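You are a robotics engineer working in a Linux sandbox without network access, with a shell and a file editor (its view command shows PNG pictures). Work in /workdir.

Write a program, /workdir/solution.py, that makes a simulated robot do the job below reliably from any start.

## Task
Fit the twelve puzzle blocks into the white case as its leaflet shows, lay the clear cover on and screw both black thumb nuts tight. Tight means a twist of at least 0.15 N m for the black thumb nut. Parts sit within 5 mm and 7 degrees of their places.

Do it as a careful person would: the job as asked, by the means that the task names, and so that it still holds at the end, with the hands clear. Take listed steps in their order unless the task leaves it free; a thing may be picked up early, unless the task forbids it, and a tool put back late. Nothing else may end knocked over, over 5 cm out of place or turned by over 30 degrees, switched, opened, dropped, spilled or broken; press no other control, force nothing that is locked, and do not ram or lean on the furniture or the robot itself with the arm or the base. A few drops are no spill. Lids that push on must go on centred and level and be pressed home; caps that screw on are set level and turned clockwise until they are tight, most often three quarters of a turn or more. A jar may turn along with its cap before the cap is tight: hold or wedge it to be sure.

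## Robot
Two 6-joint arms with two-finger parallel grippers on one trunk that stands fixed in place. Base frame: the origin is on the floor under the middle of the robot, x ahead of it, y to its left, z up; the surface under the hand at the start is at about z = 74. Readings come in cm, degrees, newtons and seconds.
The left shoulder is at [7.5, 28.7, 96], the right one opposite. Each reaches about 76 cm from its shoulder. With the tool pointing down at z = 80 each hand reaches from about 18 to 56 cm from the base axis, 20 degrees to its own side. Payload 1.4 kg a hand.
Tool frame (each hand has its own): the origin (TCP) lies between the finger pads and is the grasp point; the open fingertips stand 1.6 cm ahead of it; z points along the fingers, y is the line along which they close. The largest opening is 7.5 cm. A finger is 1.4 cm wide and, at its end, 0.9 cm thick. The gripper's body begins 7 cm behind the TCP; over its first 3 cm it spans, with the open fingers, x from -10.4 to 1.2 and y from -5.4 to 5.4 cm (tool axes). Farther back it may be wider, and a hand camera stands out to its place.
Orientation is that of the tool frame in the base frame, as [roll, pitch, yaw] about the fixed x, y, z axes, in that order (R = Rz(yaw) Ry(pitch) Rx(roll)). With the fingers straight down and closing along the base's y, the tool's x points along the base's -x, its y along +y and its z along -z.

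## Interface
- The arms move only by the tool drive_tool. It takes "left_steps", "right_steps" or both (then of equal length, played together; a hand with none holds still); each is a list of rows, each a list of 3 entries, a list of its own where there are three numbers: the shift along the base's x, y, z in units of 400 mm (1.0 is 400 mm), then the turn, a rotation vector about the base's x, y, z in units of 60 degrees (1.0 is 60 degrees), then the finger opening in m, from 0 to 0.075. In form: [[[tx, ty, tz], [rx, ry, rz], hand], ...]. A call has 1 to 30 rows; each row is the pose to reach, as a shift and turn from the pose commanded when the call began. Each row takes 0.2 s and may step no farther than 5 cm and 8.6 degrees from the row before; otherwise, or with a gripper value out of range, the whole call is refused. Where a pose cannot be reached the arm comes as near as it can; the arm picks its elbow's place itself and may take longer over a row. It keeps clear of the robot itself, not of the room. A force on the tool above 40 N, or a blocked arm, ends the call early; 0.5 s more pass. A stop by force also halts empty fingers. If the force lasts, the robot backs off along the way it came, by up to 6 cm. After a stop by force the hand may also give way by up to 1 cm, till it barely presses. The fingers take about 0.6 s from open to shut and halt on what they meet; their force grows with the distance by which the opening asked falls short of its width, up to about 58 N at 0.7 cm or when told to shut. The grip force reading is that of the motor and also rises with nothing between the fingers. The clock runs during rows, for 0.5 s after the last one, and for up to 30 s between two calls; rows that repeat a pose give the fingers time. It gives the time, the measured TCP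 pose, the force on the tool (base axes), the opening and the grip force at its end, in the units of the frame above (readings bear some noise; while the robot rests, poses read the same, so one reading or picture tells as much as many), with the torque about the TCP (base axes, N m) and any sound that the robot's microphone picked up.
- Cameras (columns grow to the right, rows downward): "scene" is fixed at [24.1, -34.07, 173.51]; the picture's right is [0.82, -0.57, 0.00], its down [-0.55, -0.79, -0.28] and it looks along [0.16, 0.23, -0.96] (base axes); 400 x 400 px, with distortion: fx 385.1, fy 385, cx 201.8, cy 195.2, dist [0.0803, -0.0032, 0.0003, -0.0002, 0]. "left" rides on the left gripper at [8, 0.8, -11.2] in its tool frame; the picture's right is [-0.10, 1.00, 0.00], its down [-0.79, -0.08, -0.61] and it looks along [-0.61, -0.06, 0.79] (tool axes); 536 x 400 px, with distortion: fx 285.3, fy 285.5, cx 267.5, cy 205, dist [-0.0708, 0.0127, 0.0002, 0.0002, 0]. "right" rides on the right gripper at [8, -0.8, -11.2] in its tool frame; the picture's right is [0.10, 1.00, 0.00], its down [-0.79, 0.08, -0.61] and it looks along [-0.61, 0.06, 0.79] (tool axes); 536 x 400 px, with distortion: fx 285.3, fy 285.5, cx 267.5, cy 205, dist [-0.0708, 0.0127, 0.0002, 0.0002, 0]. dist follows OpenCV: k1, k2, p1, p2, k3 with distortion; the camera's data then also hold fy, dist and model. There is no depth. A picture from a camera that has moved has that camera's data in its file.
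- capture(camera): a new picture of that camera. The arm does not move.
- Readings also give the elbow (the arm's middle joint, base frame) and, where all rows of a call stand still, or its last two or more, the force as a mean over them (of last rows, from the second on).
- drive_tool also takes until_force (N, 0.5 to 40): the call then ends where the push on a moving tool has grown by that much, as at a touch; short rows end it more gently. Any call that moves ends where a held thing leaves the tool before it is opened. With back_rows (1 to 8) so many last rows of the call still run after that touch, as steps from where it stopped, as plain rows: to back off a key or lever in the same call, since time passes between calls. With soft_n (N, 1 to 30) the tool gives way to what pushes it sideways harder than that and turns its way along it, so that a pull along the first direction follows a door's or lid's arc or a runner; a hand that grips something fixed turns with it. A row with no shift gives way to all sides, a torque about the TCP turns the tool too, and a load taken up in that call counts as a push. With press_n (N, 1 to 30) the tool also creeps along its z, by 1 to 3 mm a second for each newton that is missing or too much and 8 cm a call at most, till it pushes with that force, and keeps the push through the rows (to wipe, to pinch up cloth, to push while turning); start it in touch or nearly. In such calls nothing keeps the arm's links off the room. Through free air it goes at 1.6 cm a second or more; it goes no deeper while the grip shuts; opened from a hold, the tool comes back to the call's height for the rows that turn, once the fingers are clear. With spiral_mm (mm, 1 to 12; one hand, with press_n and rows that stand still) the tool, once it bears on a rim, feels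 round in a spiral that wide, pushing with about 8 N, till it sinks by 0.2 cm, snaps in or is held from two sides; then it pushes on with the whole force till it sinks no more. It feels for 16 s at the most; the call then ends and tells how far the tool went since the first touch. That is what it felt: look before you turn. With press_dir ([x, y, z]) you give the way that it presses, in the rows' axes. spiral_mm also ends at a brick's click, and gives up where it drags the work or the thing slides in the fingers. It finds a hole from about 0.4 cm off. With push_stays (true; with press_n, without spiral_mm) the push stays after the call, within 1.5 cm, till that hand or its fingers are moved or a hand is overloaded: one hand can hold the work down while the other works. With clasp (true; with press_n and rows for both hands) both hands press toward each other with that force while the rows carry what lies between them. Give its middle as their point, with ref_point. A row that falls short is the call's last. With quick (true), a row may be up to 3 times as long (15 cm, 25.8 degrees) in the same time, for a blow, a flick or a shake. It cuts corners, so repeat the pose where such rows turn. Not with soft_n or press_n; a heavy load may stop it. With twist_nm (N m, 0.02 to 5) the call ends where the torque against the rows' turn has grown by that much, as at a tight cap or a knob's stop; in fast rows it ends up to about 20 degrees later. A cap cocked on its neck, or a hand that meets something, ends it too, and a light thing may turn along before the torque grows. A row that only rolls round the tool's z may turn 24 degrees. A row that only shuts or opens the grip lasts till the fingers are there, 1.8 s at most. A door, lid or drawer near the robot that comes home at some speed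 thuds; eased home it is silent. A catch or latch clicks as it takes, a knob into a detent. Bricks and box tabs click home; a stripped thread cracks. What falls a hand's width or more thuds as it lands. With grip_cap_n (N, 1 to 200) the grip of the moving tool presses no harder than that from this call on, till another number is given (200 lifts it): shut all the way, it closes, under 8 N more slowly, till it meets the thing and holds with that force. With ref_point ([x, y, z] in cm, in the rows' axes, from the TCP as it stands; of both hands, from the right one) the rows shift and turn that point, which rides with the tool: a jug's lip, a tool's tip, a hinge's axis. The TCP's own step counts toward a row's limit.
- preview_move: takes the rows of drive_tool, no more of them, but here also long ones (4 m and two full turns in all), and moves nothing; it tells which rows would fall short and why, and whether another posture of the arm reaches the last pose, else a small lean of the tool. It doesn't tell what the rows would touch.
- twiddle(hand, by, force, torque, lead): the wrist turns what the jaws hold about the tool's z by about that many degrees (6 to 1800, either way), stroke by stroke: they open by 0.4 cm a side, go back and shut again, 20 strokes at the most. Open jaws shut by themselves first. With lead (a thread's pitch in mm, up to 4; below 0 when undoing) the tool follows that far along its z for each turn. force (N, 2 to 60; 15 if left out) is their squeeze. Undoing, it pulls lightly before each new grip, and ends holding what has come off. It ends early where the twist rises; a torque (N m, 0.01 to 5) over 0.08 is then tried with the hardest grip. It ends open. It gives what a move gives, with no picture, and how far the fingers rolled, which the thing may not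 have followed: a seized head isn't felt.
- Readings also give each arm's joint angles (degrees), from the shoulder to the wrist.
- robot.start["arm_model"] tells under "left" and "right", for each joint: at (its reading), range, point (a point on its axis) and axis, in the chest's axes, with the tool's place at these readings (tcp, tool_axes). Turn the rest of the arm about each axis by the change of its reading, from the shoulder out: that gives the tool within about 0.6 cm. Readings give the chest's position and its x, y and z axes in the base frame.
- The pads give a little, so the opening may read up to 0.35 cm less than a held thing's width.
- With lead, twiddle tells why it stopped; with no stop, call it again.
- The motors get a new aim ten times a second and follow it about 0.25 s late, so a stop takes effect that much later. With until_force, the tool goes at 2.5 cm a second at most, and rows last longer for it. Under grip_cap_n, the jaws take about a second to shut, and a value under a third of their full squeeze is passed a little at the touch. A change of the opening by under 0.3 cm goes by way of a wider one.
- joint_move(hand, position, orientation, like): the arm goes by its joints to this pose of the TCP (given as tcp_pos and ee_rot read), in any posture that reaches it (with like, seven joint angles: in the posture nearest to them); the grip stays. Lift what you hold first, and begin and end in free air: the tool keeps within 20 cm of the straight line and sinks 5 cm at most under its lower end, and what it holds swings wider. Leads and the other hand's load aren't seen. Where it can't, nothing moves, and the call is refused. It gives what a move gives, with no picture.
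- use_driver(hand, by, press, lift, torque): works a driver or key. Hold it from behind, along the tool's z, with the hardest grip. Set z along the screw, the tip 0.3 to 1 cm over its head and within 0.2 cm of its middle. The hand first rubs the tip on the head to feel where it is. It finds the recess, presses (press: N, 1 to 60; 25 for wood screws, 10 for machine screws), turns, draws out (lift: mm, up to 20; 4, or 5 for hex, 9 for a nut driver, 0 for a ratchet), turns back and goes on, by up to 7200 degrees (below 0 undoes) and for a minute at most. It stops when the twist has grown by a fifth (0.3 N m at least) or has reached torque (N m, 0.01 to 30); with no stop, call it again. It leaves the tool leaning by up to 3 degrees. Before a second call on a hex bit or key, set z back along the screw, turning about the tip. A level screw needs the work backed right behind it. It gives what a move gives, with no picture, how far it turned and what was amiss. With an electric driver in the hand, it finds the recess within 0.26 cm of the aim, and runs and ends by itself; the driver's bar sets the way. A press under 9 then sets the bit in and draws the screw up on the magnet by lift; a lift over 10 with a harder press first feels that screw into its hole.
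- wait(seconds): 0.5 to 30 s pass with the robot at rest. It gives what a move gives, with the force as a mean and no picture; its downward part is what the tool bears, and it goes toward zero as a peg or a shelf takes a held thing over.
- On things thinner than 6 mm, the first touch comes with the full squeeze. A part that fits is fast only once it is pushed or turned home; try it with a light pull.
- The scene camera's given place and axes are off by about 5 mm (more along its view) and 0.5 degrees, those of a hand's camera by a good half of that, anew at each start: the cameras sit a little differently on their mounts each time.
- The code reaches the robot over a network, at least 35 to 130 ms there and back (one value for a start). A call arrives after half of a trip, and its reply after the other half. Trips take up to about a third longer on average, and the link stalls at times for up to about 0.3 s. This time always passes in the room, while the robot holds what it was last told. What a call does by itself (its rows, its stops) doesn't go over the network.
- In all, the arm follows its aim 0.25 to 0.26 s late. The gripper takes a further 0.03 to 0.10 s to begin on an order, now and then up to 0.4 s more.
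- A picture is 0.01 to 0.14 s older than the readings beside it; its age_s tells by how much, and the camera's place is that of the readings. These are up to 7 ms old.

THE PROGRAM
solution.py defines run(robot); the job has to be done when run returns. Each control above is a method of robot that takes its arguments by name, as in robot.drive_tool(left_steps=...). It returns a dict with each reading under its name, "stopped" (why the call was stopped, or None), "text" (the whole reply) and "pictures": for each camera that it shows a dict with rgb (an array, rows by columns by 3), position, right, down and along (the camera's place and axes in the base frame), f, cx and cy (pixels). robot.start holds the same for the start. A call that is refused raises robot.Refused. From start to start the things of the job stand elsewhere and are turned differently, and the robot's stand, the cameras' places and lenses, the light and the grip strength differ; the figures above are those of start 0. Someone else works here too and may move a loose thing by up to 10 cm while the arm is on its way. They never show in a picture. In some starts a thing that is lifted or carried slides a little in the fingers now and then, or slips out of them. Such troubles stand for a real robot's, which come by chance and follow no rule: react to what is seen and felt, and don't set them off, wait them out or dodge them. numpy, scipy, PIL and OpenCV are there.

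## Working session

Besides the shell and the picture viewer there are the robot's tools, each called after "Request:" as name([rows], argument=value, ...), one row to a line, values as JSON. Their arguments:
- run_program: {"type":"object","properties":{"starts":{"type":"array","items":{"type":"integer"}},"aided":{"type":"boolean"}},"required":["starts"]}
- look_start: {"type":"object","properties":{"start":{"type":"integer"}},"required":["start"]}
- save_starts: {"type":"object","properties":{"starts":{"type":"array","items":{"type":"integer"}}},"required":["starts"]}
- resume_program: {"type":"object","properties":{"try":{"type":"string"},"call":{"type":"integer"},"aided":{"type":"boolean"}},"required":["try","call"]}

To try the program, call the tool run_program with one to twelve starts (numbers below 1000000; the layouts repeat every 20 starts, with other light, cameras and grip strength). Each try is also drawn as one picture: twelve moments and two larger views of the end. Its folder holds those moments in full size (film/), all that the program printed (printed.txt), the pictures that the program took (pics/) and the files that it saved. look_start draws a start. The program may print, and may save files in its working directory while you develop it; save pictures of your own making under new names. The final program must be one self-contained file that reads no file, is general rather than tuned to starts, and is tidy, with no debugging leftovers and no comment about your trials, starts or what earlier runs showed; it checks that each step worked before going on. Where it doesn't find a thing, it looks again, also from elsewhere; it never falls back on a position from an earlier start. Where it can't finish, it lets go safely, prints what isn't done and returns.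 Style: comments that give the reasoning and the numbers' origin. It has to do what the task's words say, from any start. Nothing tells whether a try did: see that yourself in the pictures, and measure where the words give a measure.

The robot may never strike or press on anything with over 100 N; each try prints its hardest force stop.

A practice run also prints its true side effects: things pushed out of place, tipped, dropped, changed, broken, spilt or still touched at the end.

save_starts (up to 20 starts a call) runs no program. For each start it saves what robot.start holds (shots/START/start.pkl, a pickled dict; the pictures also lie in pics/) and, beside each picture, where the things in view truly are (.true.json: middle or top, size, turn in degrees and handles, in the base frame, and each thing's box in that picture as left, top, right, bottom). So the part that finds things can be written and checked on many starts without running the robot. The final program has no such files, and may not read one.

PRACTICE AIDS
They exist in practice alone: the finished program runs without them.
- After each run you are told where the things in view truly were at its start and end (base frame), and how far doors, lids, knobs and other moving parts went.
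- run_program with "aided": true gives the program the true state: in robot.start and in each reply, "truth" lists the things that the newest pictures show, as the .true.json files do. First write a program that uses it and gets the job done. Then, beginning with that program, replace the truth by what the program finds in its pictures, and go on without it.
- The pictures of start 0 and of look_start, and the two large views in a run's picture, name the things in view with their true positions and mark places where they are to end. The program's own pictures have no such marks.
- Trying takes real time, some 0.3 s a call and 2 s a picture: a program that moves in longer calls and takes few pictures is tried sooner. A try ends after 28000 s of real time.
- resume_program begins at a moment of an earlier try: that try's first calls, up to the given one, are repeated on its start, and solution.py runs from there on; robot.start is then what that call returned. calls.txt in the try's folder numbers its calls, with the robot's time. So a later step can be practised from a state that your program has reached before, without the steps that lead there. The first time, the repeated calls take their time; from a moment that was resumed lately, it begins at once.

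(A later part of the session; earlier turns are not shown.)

View /workdir/v/s0.png

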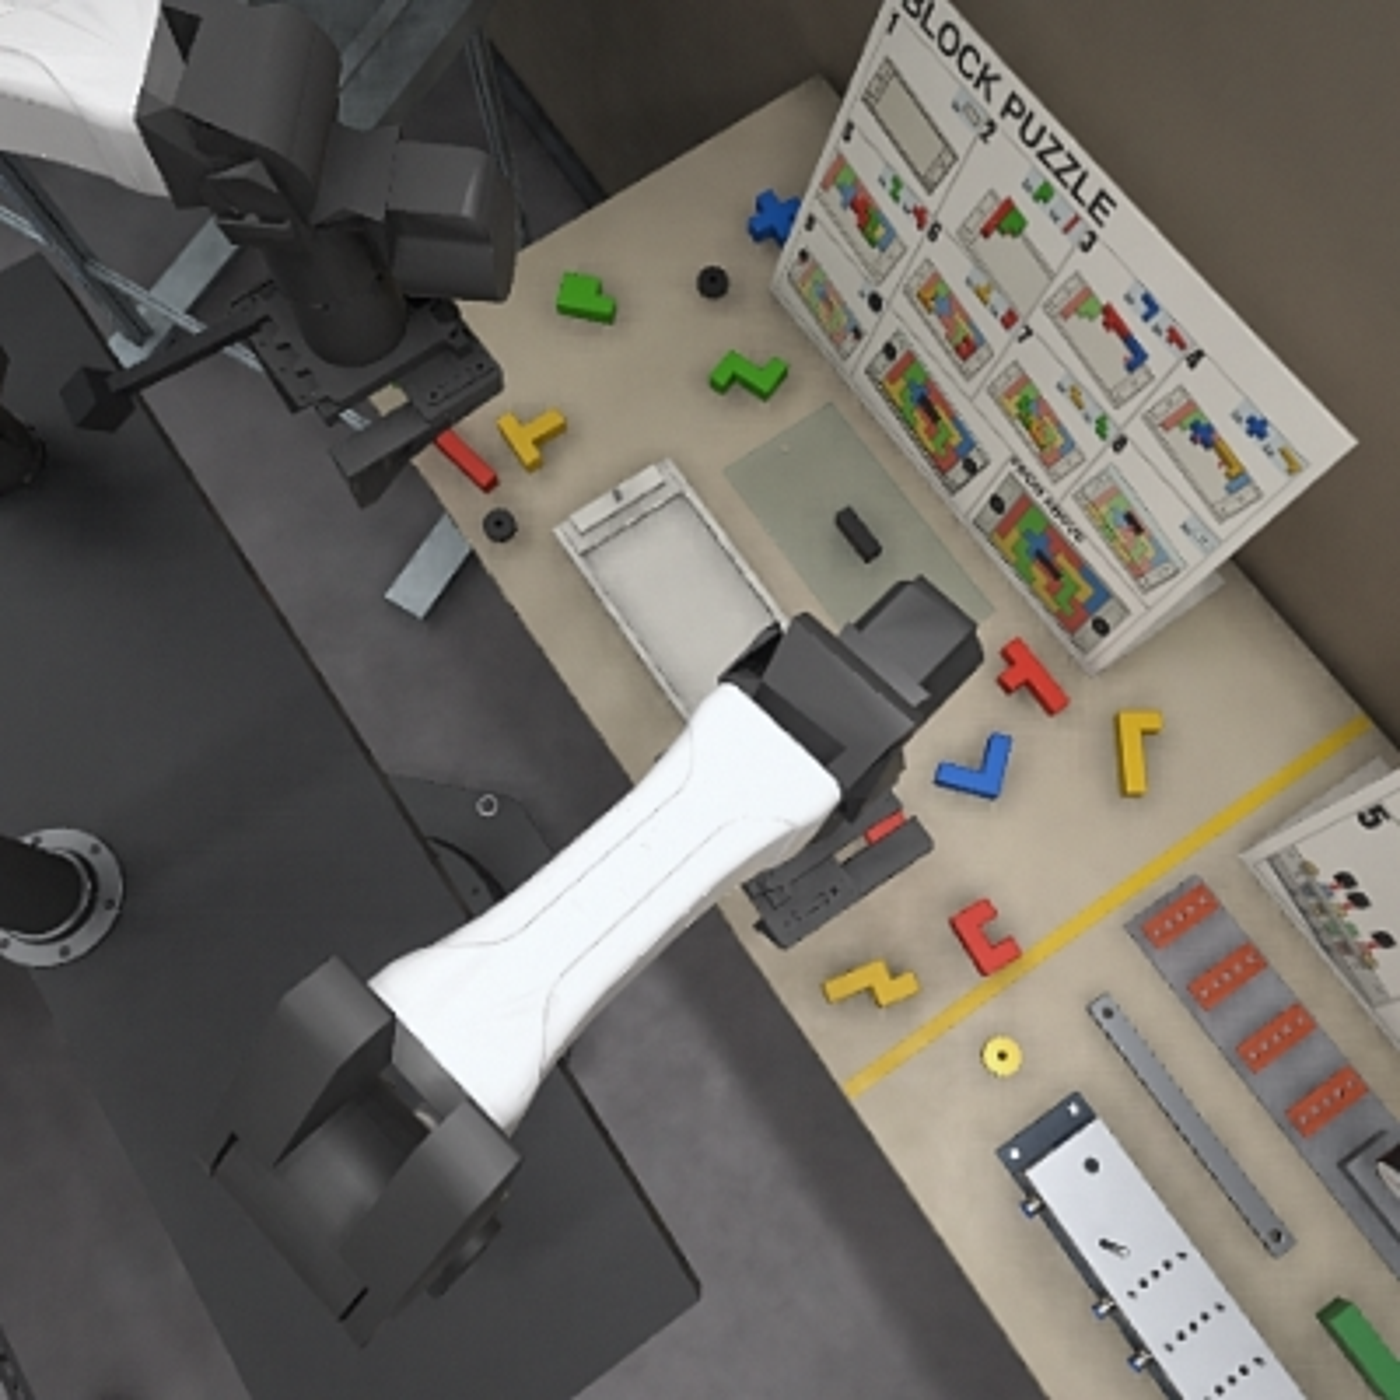

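View /workdir/v/scenes0.png

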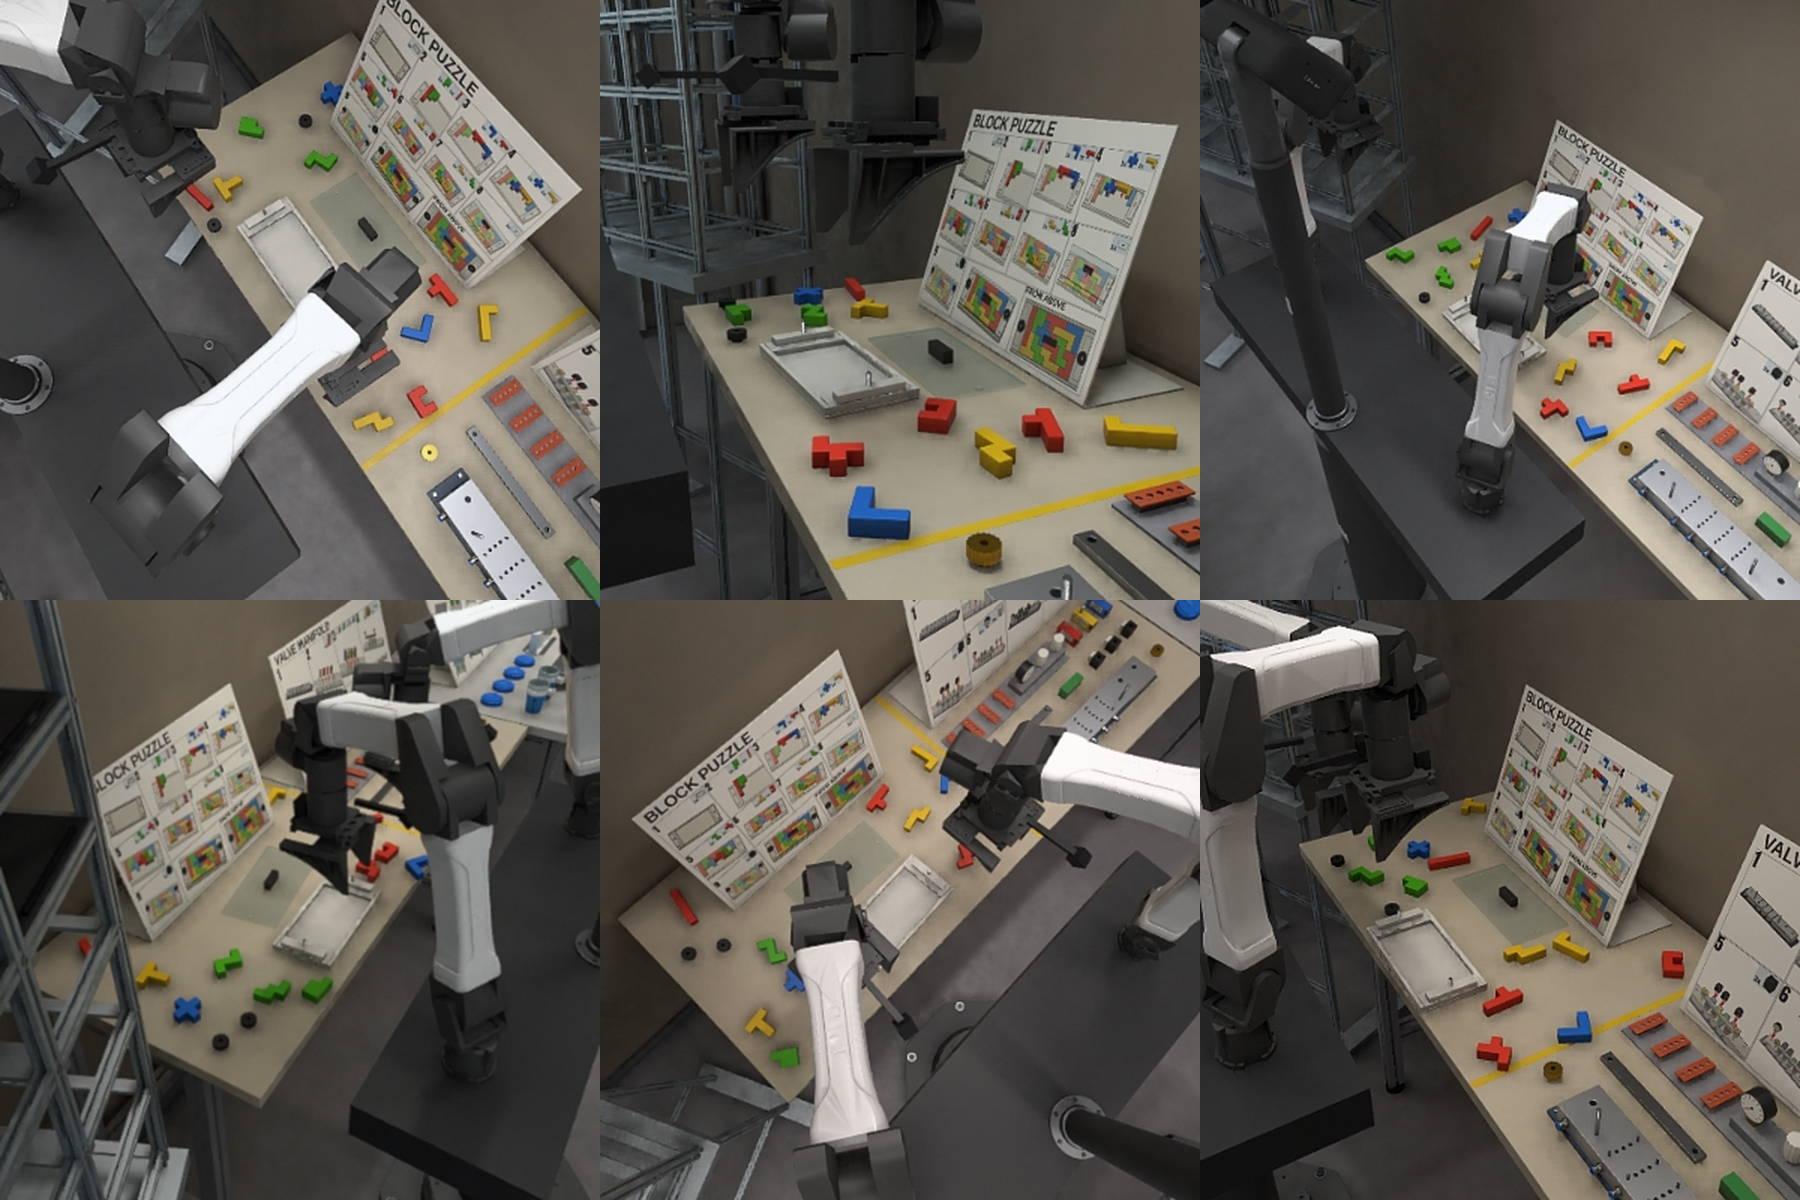

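View /workdir/v/scenes1.png

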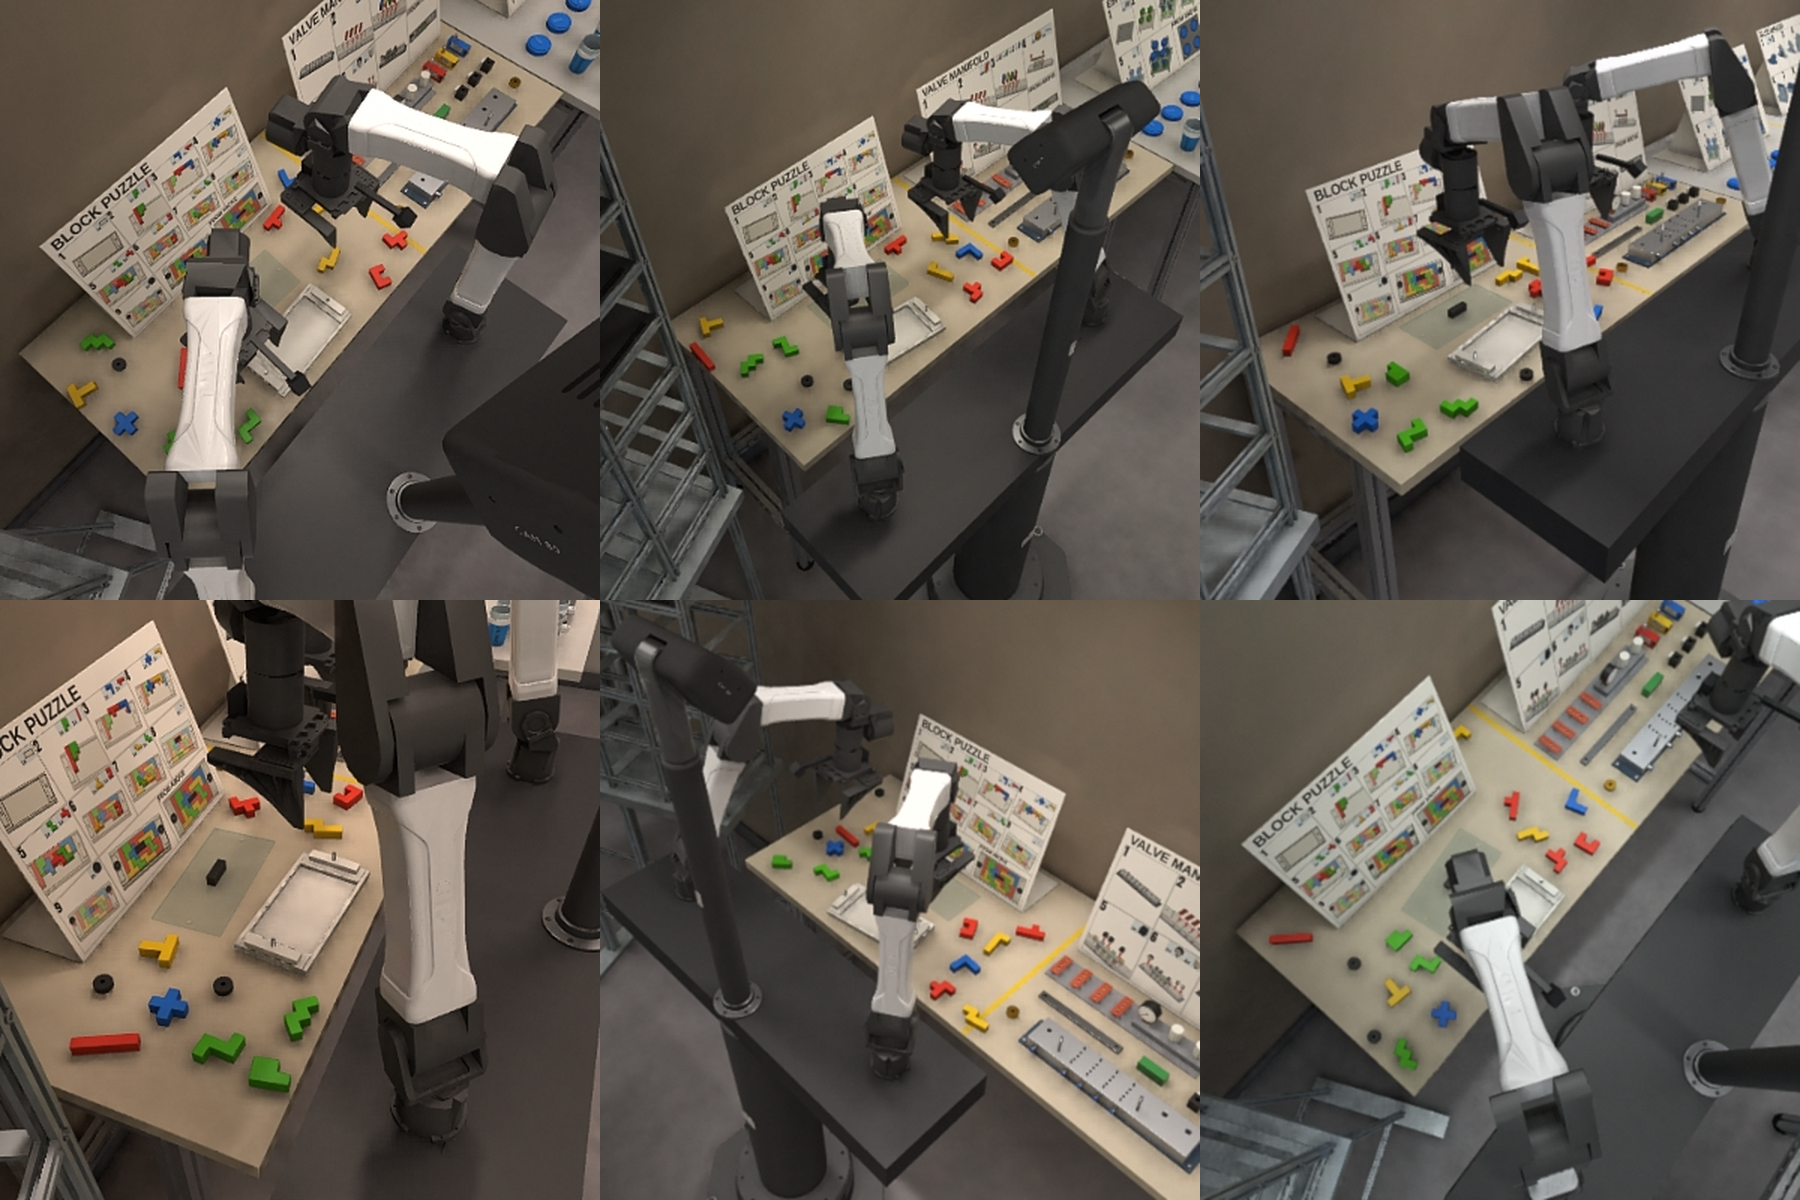

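View /workdir/v/l0.png

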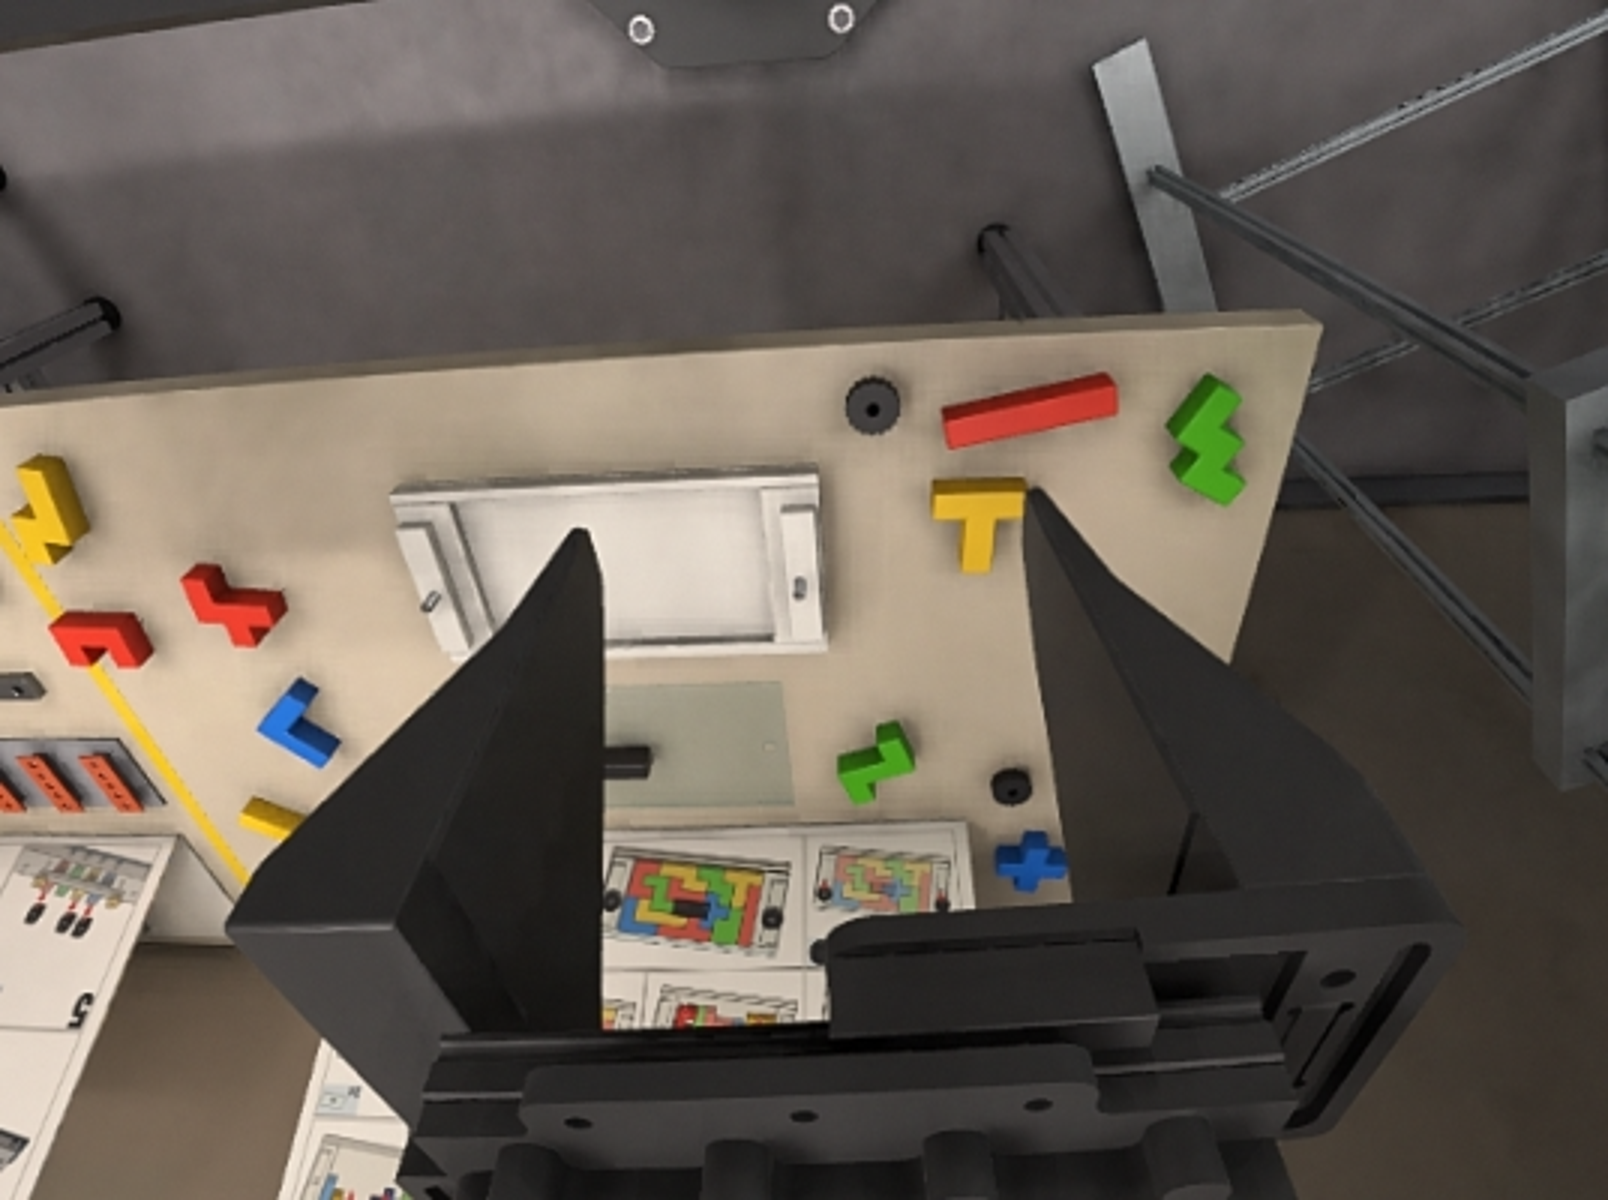

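```bash
cd /workdir; cat > tr.py <<'E'
import json,pickle
def truth(s):
    T={}
    for c in ['scene','left','right']:
        for t in json.load(open(f'/workdir/shots/{s}/pics/000_{c}.true.json'))['things']:
            n=t['name'].replace(' puzzle block','')
            if 'nut' in n:
                T.setdefault('nuts',[])
                if not any(q['centre']==t['centre'] for q in T['nuts']): T['nuts'].append(t)
            else: T[n]=t
    return T
E
python3 -c "
from tr import *
for s in range(20):
    T=truth(s)
    d=pickle.load(open(f'shots/{s}/start.pkl','rb'))
    print(s,'L',d['left_tcp_pos'],'R',d['right_tcp_pos'],'chest',d['chest position'],'f',d['pictures']['left']['f'],d['pictures']['left']['rgb'].shape,'scene',d['pictures']['scene']['position'],d['pictures']['scene']['f'])
    o=[]
    for n,t in T.items():
        for q in (t if n=='nuts' else [t]):
            o.append('%s(%.0f,%.0f,%.0f)'%(n[:6] if n!='puzzle case' else 'CASE',q['centre'][0],q['centre'][1],q['yaw']))
    print('   ',T['puzzle case']['foot_top_z'],' '.join(o))
"
```

```text
0 L [25.77, 8.88, 101.71] R [31.3, -23.95, 95.74] chest [0.0, 0.01, 96.0] f 285.3 (400, 536, 3) scene [ 24.1  -34.07 173.51] 385.1
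    [74.0, 77.9] CASE(42,-3,-90) straig(34,18,-169) squat(51,24,44) branch(60,-23,-90) corner(53,-26,-140) elbow(64,-32,55) cross(68,21,-7) forked(44,-26,-97) zigzag(58,10,19) arch(46,-36,175) hammer(40,16,-91) stair(36,27,60) steppe(37,-35,168) window(56,-6,-90) nuts(34,11,175) nuts(60,19,-135)
1 L [31.12, 11.89, 95.78] R [33.22, -21.33, 95.79] chest [-0.01, -0.02, 95.99] f 285.3 (400, 536, 3) scene [ 11.3  -87.67 109.23] 515.9
    [74.0, 77.9] CASE(38,-5,-86) straig(52,26,-7) squat(32,21,3) branch(51,-29,-112) corner(32,-36,151) elbow(60,-33,149) cross(44,26,-69) forked(32,-26,160) zigzag(42,16,-37) arch(43,-22,-39) hammer(51,15,-139) stair(68,24,62) steppe(45,-31,95) window(52,-6,-90) nuts(30,12,20) nuts(32,27,17)
2 L [25.55, 47.33, 99.58] R [31.34, -11.5, 95.81] chest [-0.0, -0.01, 95.99] f 285.3 (400, 536, 3) scene [-34.15 -85.35 202.52] 539.8
    [74.0, 77.9] CASE(35,4,-91) straig(54,33,-69) squat(44,32,-97) branch(48,-23,157) corner(35,-26,159) elbow(60,-23,17) cross(63,30,155) forked(32,-18,-4) zigzag(33,37,9) arch(51,-11,51) hammer(46,23,82) stair(37,24,-60) steppe(40,-13,-145) window(51,6,-84) nuts(55,26,151) nuts(29,22,14)
3 L [30.93, 12.42, 95.84] R [30.85, -12.54, 95.74] chest [0.0, 0.01, 95.99] f 285.3 (400, 536, 3) scene [ -4.89  93.57 165.89] 499.7
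    [74.0, 77.9] CASE(40,4,-88) straig(70,32,61) squat(34,20,-4) branch(46,-27,-122) corner(31,-18,-34) elbow(69,-25,-81) cross(49,34,-103) forked(40,-12,-178) zigzag(49,22,-42) arch(39,-19,174) hammer(58,31,100) stair(40,24,-84) steppe(49,-17,-96) window(54,0,-81) nuts(40,31,-13) nuts(41,37,120)
4 L [32.47, 7.66, 95.88] R [32.05, -22.93, 95.76] chest [0.01, 0.0, 96.0] f 285.3 (400, 536, 3) scene [ 23.61  11.26 175.93] 352.2
    [74.0, 77.9] CASE(42,-7,-88) straig(72,21,-100) squat(37,27,145) branch(61,-22,-81) corner(53,-35,-50) elbow(61,-35,-171) cross(46,16,-4) forked(40,-25,155) zigzag(53,15,-120) arch(43,-34,48) hammer(44,26,97) stair(39,10,102) steppe(52,-24,105) window(55,-5,-92) nuts(64,26,62) nuts(61,21,-122)
5 L [27.21, 2.75, 95.91] R [28.25, -17.74, 102.15] chest [0.0, 0.02, 96.01] f 285.3 (400, 536, 3) scene [  -2.48 -105.82  158.04] 539.8
    [74.0, 77.9] CASE(37,-13,-91) straig(53,10,-100) squat(44,6,-152) branch(42,-28,-178) corner(48,-38,-116) elbow(59,-23,111) cross(50,16,107) forked(36,-37,-40) zigzag(38,13,12) arch(70,-34,144) hammer(67,26,-132) stair(45,24,-95) steppe(51,-20,-1) window(56,-6,-90) nuts(38,1,12) nuts(35,21,167)
6 L [27.21, 0.85, 98.3] R [30.51, -24.98, 100.99] chest [0.01, -0.0, 95.99] f 285.3 (400, 536, 3) scene [  8.82  13.   178.54] 355.0
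    [74.0, 77.9] CASE(30,-11,-89) straig(42,8,41) squat(34,20,73) branch(51,-29,-84) corner(56,-40,64) elbow(44,-38,-99) cross(43,22,87) forked(28,-42,79) zigzag(25,8,-10) arch(25,-33,65) hammer(54,23,164) stair(59,16,89) steppe(36,-29,-70) window(44,-11,-94) nuts(34,6,84) nuts(53,16,-174)
7 L [31.68, 10.4, 95.89] R [36.43, -22.08, 95.83] chest [-0.0, 0.01, 96.01] f 285.3 (400, 536, 3) scene [-42.22  71.94 216.03] 539.8
    [74.0, 77.9] CASE(37,-2,83) straig(61,30,86) squat(29,19,-52) branch(55,-22,-91) corner(41,-33,-95) elbow(42,-24,20) cross(35,27,-164) forked(33,-25,-174) zigzag(50,16,67) arch(34,-37,178) hammer(66,24,156) stair(52,24,144) steppe(49,-33,53) window(51,-6,-92) nuts(33,13,114) nuts(40,19,-10)
8 L [34.95, 18.32, 95.75] R [32.23, -8.52, 95.77] chest [-0.01, -0.01, 95.99] f 285.3 (400, 536, 3) scene [-33.16  90.35 153.27] 461.3
    [74.0, 77.9] CASE(38,10,-83) straig(68,37,44) squat(46,31,89) branch(44,-24,83) corner(31,-8,109) elbow(52,-15,3) cross(40,42,-174) forked(44,-8,2) zigzag(32,39,-18) arch(37,-22,-155) hammer(48,37,158) stair(31,29,-85) steppe(52,-8,95) window(52,9,-90) nuts(57,35,4) nuts(28,15,-14)
9 L [26.36, 6.79, 101.02] R [33.88, -20.11, 95.75] chest [0.0, 0.01, 96.0] f 285.3 (400, 536, 3) scene [  4.85  64.1  144.86] 455.2
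    [74.0, 77.9] CASE(31,-0,-94) straig(44,30,116) squat(24,26,-78) branch(51,-30,-98) corner(43,-30,1) elbow(61,-30,169) cross(40,22,100) forked(49,-19,46) zigzag(31,26,87) arch(34,-28,163) hammer(46,15,-76) stair(24,18,130) steppe(35,-18,-160) window(46,-2,-87) nuts(35,17,-94) nuts(50,22,-9)
10 L [37.86, 21.16, 95.61] R [30.49, -12.92, 100.02] chest [-0.01, 0.01, 96.02] f 285.3 (400, 536, 3) scene [-47.97 -88.37 208.21] 539.8
    [74.0, 77.9] CASE(35,4,-81) straig(49,30,-5) squat(31,34,43) branch(56,-22,117) corner(38,-19,-7) elbow(48,-20,9) cross(44,28,-90) forked(30,-20,1) zigzag(36,24,-17) arch(47,-12,-62) hammer(55,26,175) stair(48,20,146) steppe(30,-29,-80) window(52,4,-90) nuts(44,35,49) nuts(66,37,7)
11 L [31.52, 10.47, 95.79] R [25.71, -46.98, 95.61] chest [-0.0, 0.0, 96.01] f 285.3 (400, 536, 3) scene [ 21.82  22.62 181.12] 357.9
    [74.0, 77.9] CASE(39,-1,-89) straig(70,30,-46) squat(53,17,-3) branch(55,-21,121) corner(44,-31,16) elbow(75,-26,-92) cross(36,22,-55) forked(40,-17,-178) zigzag(46,17,99) arch(37,-24,97) hammer(47,25,-100) stair(37,32,-157) steppe(47,-18,61) window(54,0,-82) nuts(57,26,-98) nuts(44,34,135)
12 L [34.02, 20.14, 97.83] R [30.08, -14.48, 98.02] chest [0.01, -0.0, 96.0] f 285.3 (400, 536, 3) scene [-10.14 -51.05 193.1 ] 539.8
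    [74.0, 77.9] CASE(42,4,-90) straig(67,37,107) squat(39,28,35) branch(47,-28,86) corner(37,-26,-136) elbow(47,-12,84) cross(37,36,126) forked(34,-11,77) zigzag(50,28,119) arch(41,-17,11) hammer(45,36,-159) stair(39,20,86) steppe(57,-18,55) window(57,5,-90) nuts(58,23,-143) nuts(61,29,167)
13 L [23.38, 48.72, 101.6] R [28.29, -43.38, 95.53] chest [-0.01, -0.0, 96.01] f 285.3 (400, 536, 3) scene [  4.97 -36.81 170.29] 387.8
    [74.0, 77.9] CASE(42,9,-90) straig(56,42,-101) squat(38,39,168) branch(57,-6,-82) corner(71,-19,105) elbow(63,-17,98) cross(46,37,-42) forked(54,-15,157) zigzag(44,26,-69) arch(46,-14,56) hammer(52,27,178) stair(39,-10,-116) steppe(39,-22,-179) window(56,11,-89) nuts(38,27,4) nuts(68,36,-107)
14 L [25.66, 46.6, 100.9] R [31.28, -10.84, 98.53] chest [-0.0, -0.01, 95.99] f 285.3 (400, 536, 3) scene [ -8.75 -58.22 189.78] 539.8
    [74.0, 77.9] CASE(37,4,-86) straig(58,33,120) squat(42,36,79) branch(49,-11,-20) corner(31,-14,156) elbow(54,-22,-139) cross(49,32,13) forked(62,-27,-126) zigzag(34,29,45) arch(44,-21,86) hammer(47,24,116) stair(38,21,-136) steppe(34,-27,26) window(53,5,-90) nuts(31,21,81) nuts(55,26,12)
15 L [30.04, 14.4, 101.62] R [31.52, -11.08, 95.78] chest [0.0, -0.0, 95.98] f 285.3 (400, 536, 3) scene [ 11.98  75.27 135.03] 376.0
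    [74.0, 77.9] CASE(43,5,-85) straig(72,31,-21) squat(38,37,-111) branch(54,-18,25) corner(37,-21,-178) elbow(67,-26,87) cross(41,28,-153) forked(38,-11,84) zigzag(51,35,119) arch(44,-16,-85) hammer(60,33,67) stair(50,23,-79) steppe(45,-26,41) window(58,3,-90) nuts(32,4,138) nuts(35,21,55)
16 L [25.99, 46.75, 99.57] R [31.71, -10.31, 95.74] chest [-0.01, 0.01, 95.98] f 285.3 (400, 536, 3) scene [-25.1  -57.58 227.42] 539.8
    [74.0, 77.9] CASE(40,5,-91) straig(57,36,75) squat(35,27,-115) branch(64,-24,-75) corner(53,-16,23) elbow(54,-24,-13) cross(51,22,140) forked(44,-13,18) zigzag(43,27,97) arch(36,-13,64) hammer(53,29,88) stair(40,20,-90) steppe(43,-25,148) window(56,3,-93) nuts(71,31,144) nuts(40,34,67)
17 L [33.56, 20.79, 95.78] R [31.12, -11.85, 95.78] chest [0.02, 0.02, 96.02] f 285.3 (400, 536, 3) scene [  1.27 -49.21 193.24] 539.8
    [74.0, 77.9] CASE(41,7,-88) straig(37,41,133) squat(47,24,-171) branch(69,-19,-52) corner(49,-17,-141) elbow(60,-18,165) cross(67,37,102) forked(36,-12,-175) zigzag(37,28,140) arch(36,-20,-165) hammer(47,34,-73) stair(57,27,33) steppe(53,-6,11) window(56,9,-90) nuts(34,21,36) nuts(34,35,75)
18 L [31.67, 10.51, 95.79] R [35.38, -17.42, 95.76] chest [-0.0, -0.0, 95.99] f 285.3 (400, 536, 3) scene [ 15.23 -85.51 105.15] 539.7
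    [74.0, 77.9] CASE(34,-0,-94) straig(41,18,0) squat(32,16,-136) branch(56,-19,99) corner(42,-31,-19) elbow(60,-29,132) cross(39,30,-7) forked(39,-20,-70) zigzag(50,28,-31) arch(50,-25,-166) hammer(55,16,72) stair(28,31,167) steppe(47,-17,168) window(49,-1,-91) nuts(36,24,158) nuts(60,29,46)
19 L [27.08, 4.08, 95.79] R [33.0, -27.62, 95.77] chest [0.02, -0.01, 96.01] f 285.3 (400, 536, 3) scene [ -12.58 -144.21  180.03] 539.8
    [74.0, 77.9] CASE(40,-11,-87) straig(69,17,31) squat(44,14,132) branch(58,-31,101) corner(58,-42,-83) elbow(37,-44,-95) cross(51,14,173) forked(40,-31,84) zigzag(46,5,-7) arch(49,-42,-66) hammer(34,15,-96) stair(37,6,-75) steppe(49,-29,87) window(56,-11,91) nuts(59,5,-37) nuts(54,7,-25)
```

Request:
look_start(start=7)

```text
time: 0.0
left_tcp_pos: [31.68, 10.4, 95.89]
left_ee_rot: [-179.7, 0.1, 179.8]
left_ft_force: [-0.3, -0.5, -0.9]
left_moment: [-0.01, -0.02, 0.02]
left_grip_width: 7.5
left_grip_force: 0.1
left_joint angles: [33.0, 19.0, 0.0, 87.1, 73.7, 89.8, 32.8]
left_elbow: [14.97, 24.14, 121.14]
right_tcp_pos: [36.43, -22.08, 95.83]
right_ee_rot: [179.7, 0.1, 180.0]
right_ft_force: [0.1, -0.5, 0.7]
right_moment: [0.01, 0.05, -0.03]
right_grip_width: 7.5
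right_grip_force: 0.1
right_joint angles: [12.7, 18.6, 0.0, 87.7, 73.5, 89.7, 12.7]
right_elbow: [16.02, -27.77, 121.07]
chest position: [-0.0, 0.01, 96.01]
chest axes: [[1.0, 0.0, 0.0], [0.0, 1.0, 0.0], [0.0, 0.0, 1.0]]
pictures: runs/002_start7/pics/000_scene.png, runs/002_start7/pics/000_right.png, runs/002_start7/pics/000_left.png
```

```bash
cd /workdir; python3 -c "
from PIL import Image
W=Image.new('RGB',(1608,1600))
for i in range(12):
    s=i+1
    im=Image.open(f'shots/{s}/pics/000_left.png')
    W.paste(im,((i%3)*536,(i//3)*400))
W.save(f'v/lefts.png')
"; python3 -m pip list 2>/dev/null | head -40; python3 --version
```

```text
Python 3.13.15
```

View /workdir/v/lefts.png

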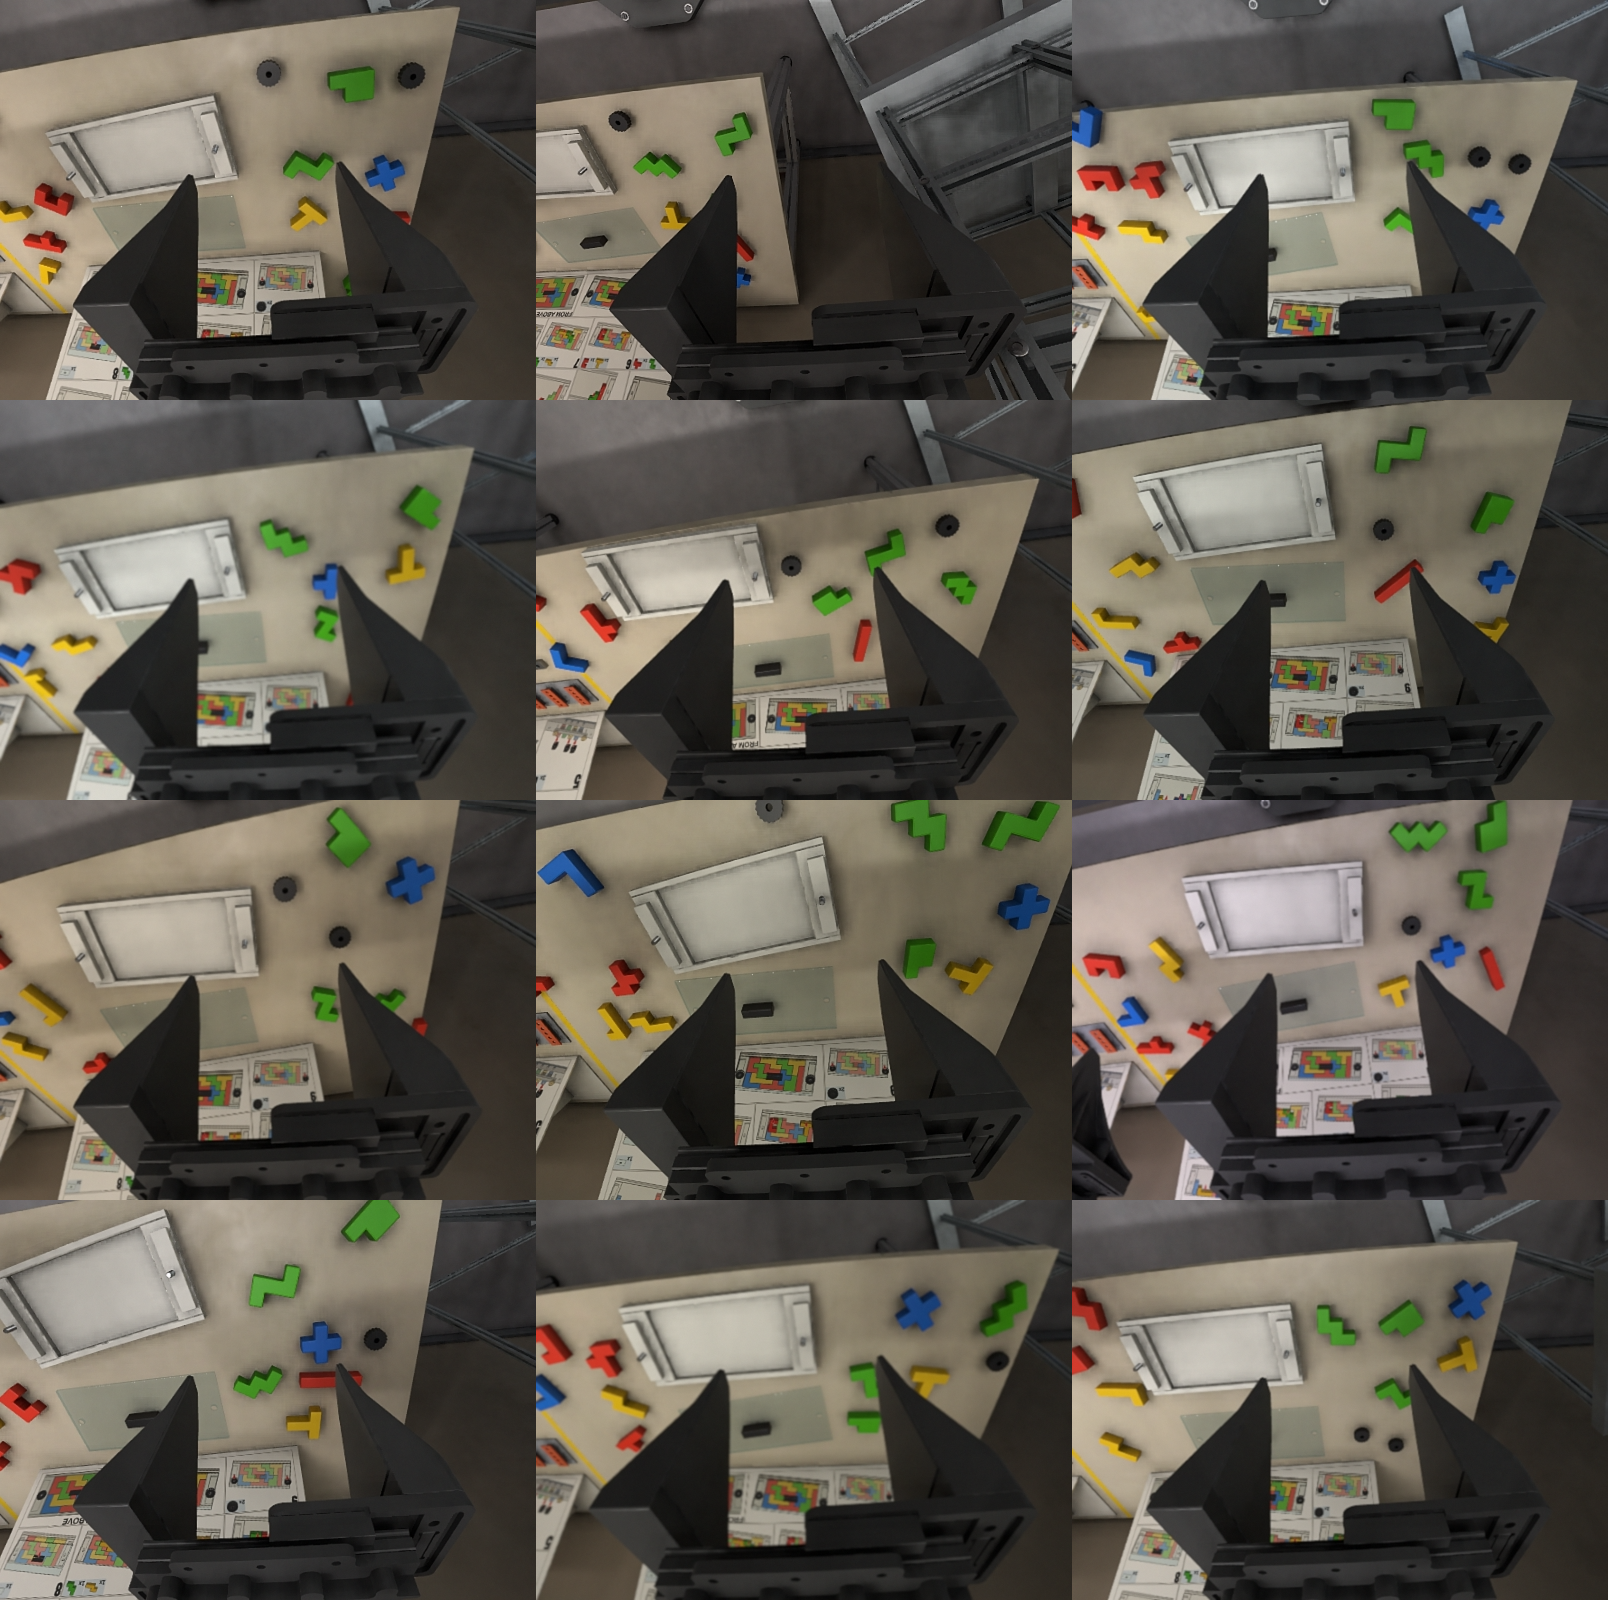

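```bash
cd /workdir; cat > solution.py <<'E'
import numpy as np, pickle, time
from scipy.spatial.transform import Rotation as Rot
def rpy(e): return Rot.from_euler('xyz',e,degrees=True).as_matrix()
DOWN=np.diag([-1.,1,-1])
def Rz(a): return Rot.from_euler('z',a,degrees=True).as_matrix()
def Ry(a): return Rot.from_euler('y',a,degrees=True).as_matrix()
class Arm:
    def __init__(s,robot,side):
        s.r=robot;s.side=side
        s.p=np.array(robot.start[side+'_tcp_pos']);s.R=rpy(robot.start[side+'_ee_rot']);s.g=0.075
    def go(s,p,R,g=None,hold=1,**kw):
        if g is not None: s.g=g
        dp=np.array(p)-s.p; rv=Rot.from_matrix(R@s.R.T).as_rotvec(degrees=True)
        n=int(max(np.linalg.norm(dp)/3,np.linalg.norm(rv)/6,1))+1
        rows=[[list(dp*k/n/40),list(rv*k/n/60),s.g] for k in list(range(1,n+1))+[n]*hold]
        t=time.time()
        o=s.r.drive_tool(**{s.side+'_steps':rows},**kw)
        s.p=np.array(p,float);s.R=R
        print('cmd',p,Rot.from_matrix(R).as_euler('xyz',degrees=True).round(1),'real',time.time()-t,list(o['pictures'].keys()))
        print(o['text'])
        return o
def run(robot):
    print([a for a in dir(robot) if not a.startswith('_')])
    L=Arm(robot,'left');Rr=Arm(robot,'right')
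    Rr.go([30,-35,98],DOWN)
    log=[]
    def cap():
        t=time.time();o=robot.capture(camera='left');print('cap',time.time()-t,o.keys());print(o['text']);log.append(o)
    for p,R in [([48,-2,86],DOWN),([46,-2,80],DOWN),([52,2,98],Ry(-55)@DOWN),([56,5,100],Ry(-60)@DOWN),([56,-8,100],Rz(-15)@Ry(-60)@DOWN),([58,5,110],Ry(-70)@DOWN),([58,-8,110],Rz(-15)@Ry(-70)@DOWN),([56,-8,90],Rz(-15)@Ry(-50)@DOWN)]:
        L.go(p,R);cap()
    print(robot.preview_move(left_steps=[[[.6,0,0],[0,0,0],0.05]]))
    pickle.dump(log,open('log.pkl','wb'))
E
```

```text
(no output)
```

Request:
run_program(starts=[0], aided=true)

```text
start 0: the program ran to its end; ended at 17 s after 18 calls; force stops 0; side effects: none; picture: runs/003_start0/film.png
truly, at the start (base frame, cm): puzzle case middle [42.4, -3.0, 75.9], turned -90.0 degrees; straight puzzle block middle [34.3, 18.0, 74.9], turned -169.0 degrees; squat puzzle block middle [50.6, 23.9, 74.9], turned 44.0 degrees; branched puzzle block middle [60.0, -23.0, 74.9], turned -90.0 degrees; corner puzzle block middle [52.9, -25.6, 74.9], turned -140.0 degrees; elbow puzzle block middle [63.6, -32.2, 74.9], turned 55.0 degrees; cross puzzle block middle [67.7, 21.1, 74.9], turned -7.0 degrees; forked puzzle block middle [43.6, -26.0, 74.9], turned -97.0 degrees; zigzag puzzle block middle [57.5, 10.5, 74.9], turned 19.0 degrees; arch puzzle block middle [45.6, -36.4, 74.9], turned 175.0 degrees; hammer puzzle block middle [40.4, 16.0, 74.9], turned -91.0 degrees; stair puzzle block middle [36.2, 27.3, 74.9], turned 60.0 degrees; stepped puzzle block middle [36.7, -34.7, 74.9], turned 168.0 degrees; window cover middle [56.5, -6.0, 75.1], turned -90.0 degrees; black thumb nut middle [33.6, 10.8, 74.7], turned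 175.0 degrees; black thumb nut middle [59.9, 19.2, 74.7], turned -135.0 degrees
truly, at the end (base frame, cm): puzzle case middle [42.4, -3.0, 75.9], turned -90.0 degrees; straight puzzle block middle [34.3, 18.0, 74.9], turned -169.0 degrees; branched puzzle block middle [60.0, -23.0, 74.9], turned -90.0 degrees; corner puzzle block middle [52.9, -25.6, 74.9], turned -140.0 degrees; elbow puzzle block middle [63.6, -32.2, 74.9], turned 55.0 degrees; cross puzzle block middle [67.7, 21.1, 74.9], turned -7.0 degrees; forked puzzle block middle [43.6, -26.0, 74.9], turned -97.0 degrees; zigzag puzzle block middle [57.5, 10.5, 74.9], turned 19.0 degrees; arch puzzle block middle [45.6, -36.4, 74.9], turned 175.0 degrees; hammer puzzle block middle [40.4, 16.0, 74.9], turned -91.0 degrees; stair puzzle block middle [36.2, 27.3, 74.9], turned 60.0 degrees; stepped puzzle block middle [36.7, -34.7, 74.9], turned 168.0 degrees; window cover middle [56.5, -6.0, 75.1], turned -90.0 degrees; black thumb nut middle [33.6, 10.8, 74.7], turned 175.0 degrees; black thumb nut middle [59.9, 19.2, 74.7], turned -135.0 degrees; leaflet middle [70.8, -4.4, 88.5], turned -89.0 degrees
short by 12.6 cm and 0.0 degrees; no clear posture reaches the last pose from here)', 'left hand would fall short': 'row 1 (row 1: the arm is stretched; short by 12.6 cm and 0.0 degrees; no clear posture reaches the last pose from here)', 'truth': [{'name': 'puzzle case', 'centre': [42.4, -3.0, 75.9], 'size': [22.0, 11.1, 3.9], 'yaw': -90.0, 'tilt': 0, 'foot_top_z': [74.0, 77.9]}, {'name': 'straight puzzle block', 'centre': [34.3, 18.0, 74.9], 'size': [1.5, 7.9, 1.8], 'yaw': -169.0, 'tilt': 0, 'foot_top_z': [74.0, 75.8]}, {'name': 'squat puzzle block', 'centre': [50.6, 23.9, 74.9], 'size': [3.1, 4.7, 1.8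], 'yaw': 44.0, 'tilt': 0, 'foot_top_z': [74.0, 75.8]}, {'name': 'branched puzzle block', 'centre': [60.0, -23.0, 74.9], 'size': [6.3, 3.1, 1.8], 'yaw': -90.0, 'tilt': 0, 'foot_top_z': [74.0, 75.8]}, {'name': 'corner puzzle block', 'centre': [52.9, -25.6, 74.9], 'size': [4.7, 4.7, 1.8], 'yaw': -140.0, 'tilt': 0, 'foot_top_z': [74.0, 75.8]}, {'name': 'elbow puzzle block', 'centre': [63.6, -32.2, 74.9], 'size': [6.3, 3.1, 1.8], 'yaw': 55.0, 'tilt': 0, 'foot_top_z': [74.0, 75.8]}, {'name': 'cross puzzle block', 'centre': [67.7, 21.1, 74.9], 'size': [4.7, 4.7, 1.8], 'yaw': -7.0, 'tilt': 0, 'foot_top_z': [74.0, 75.8]}, {'name': 'forked puzzle block', 'centre': [43.6, -26.0, 74.9], 'size': [4.7, 4.7, 1.8], 'yaw': -97.0, 'tilt': 0, 'foot_top_z': [74.0, 75.8]}, {'name': 'zigzag puzzle block', 'centre': [57.5, 10.5, 74.9], 'size': [4.7, 4.7, 1.8], 'yaw': 19.0, 'tilt': 0, 'foot_top_z': [74.0, 75.8]}, {'name': 'arch puzzle block', 'centre': [45.6, -36.4, 74.9], 'size': [3.1, 4.7, 1.8], 'yaw': 175.0, 'tilt': 0, 'foot_top_z': [74.0, 75.8]}, {'name': 'hammer puzzle block', 'centre': [40.4, 16.0, 74.9], 'size': [4.7, 4.7, 1.8], 'yaw': -91.0, 'tilt': 0, 'foot_top_z': [74.0, 75.8]}, {'name': 'stepped puzzle block', 'centre': [36.7, -34.7, 74.9], 'size': [6.3, 3.1, 1.8], 'yaw': 168.0, 'tilt': 0, 'foot_top_z': [74.0, 75.8]}, {'name': 'window cover', 'centre': [56.5, -6.0, 75.1], 'size': [22.0, 10.8, 2.2], 'yaw': -90.0, 'tilt': 0, 'foot_top_z': [74.0, 76.2]}, {'name': 'black thumb nut', 'centre': [33.6, 10.8, 74.7], 'size': [2.6, 2.6, 1.5], 'yaw': 175.0, 'tilt': 0, 'foot_top_z': [74.0, 75.5]}, {'name': 'black thumb nut', 'centre': [59.9, 19.2, 74.7], 'size': [2.6, 2.6, 1.5], 'yaw': -135.0, 'tilt': 0, 'foot_top_z': [74.0, 75.5]}, {'name': 'leaflet', 'centre': [70.8, -4.4, 88.5], 'size': [42.0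, 13.6, 29.0], 'yaw': -89.0, 'tilt': 0, 'foot_top_z': [74.0, 103.0]}], 'pictures': {}}
```

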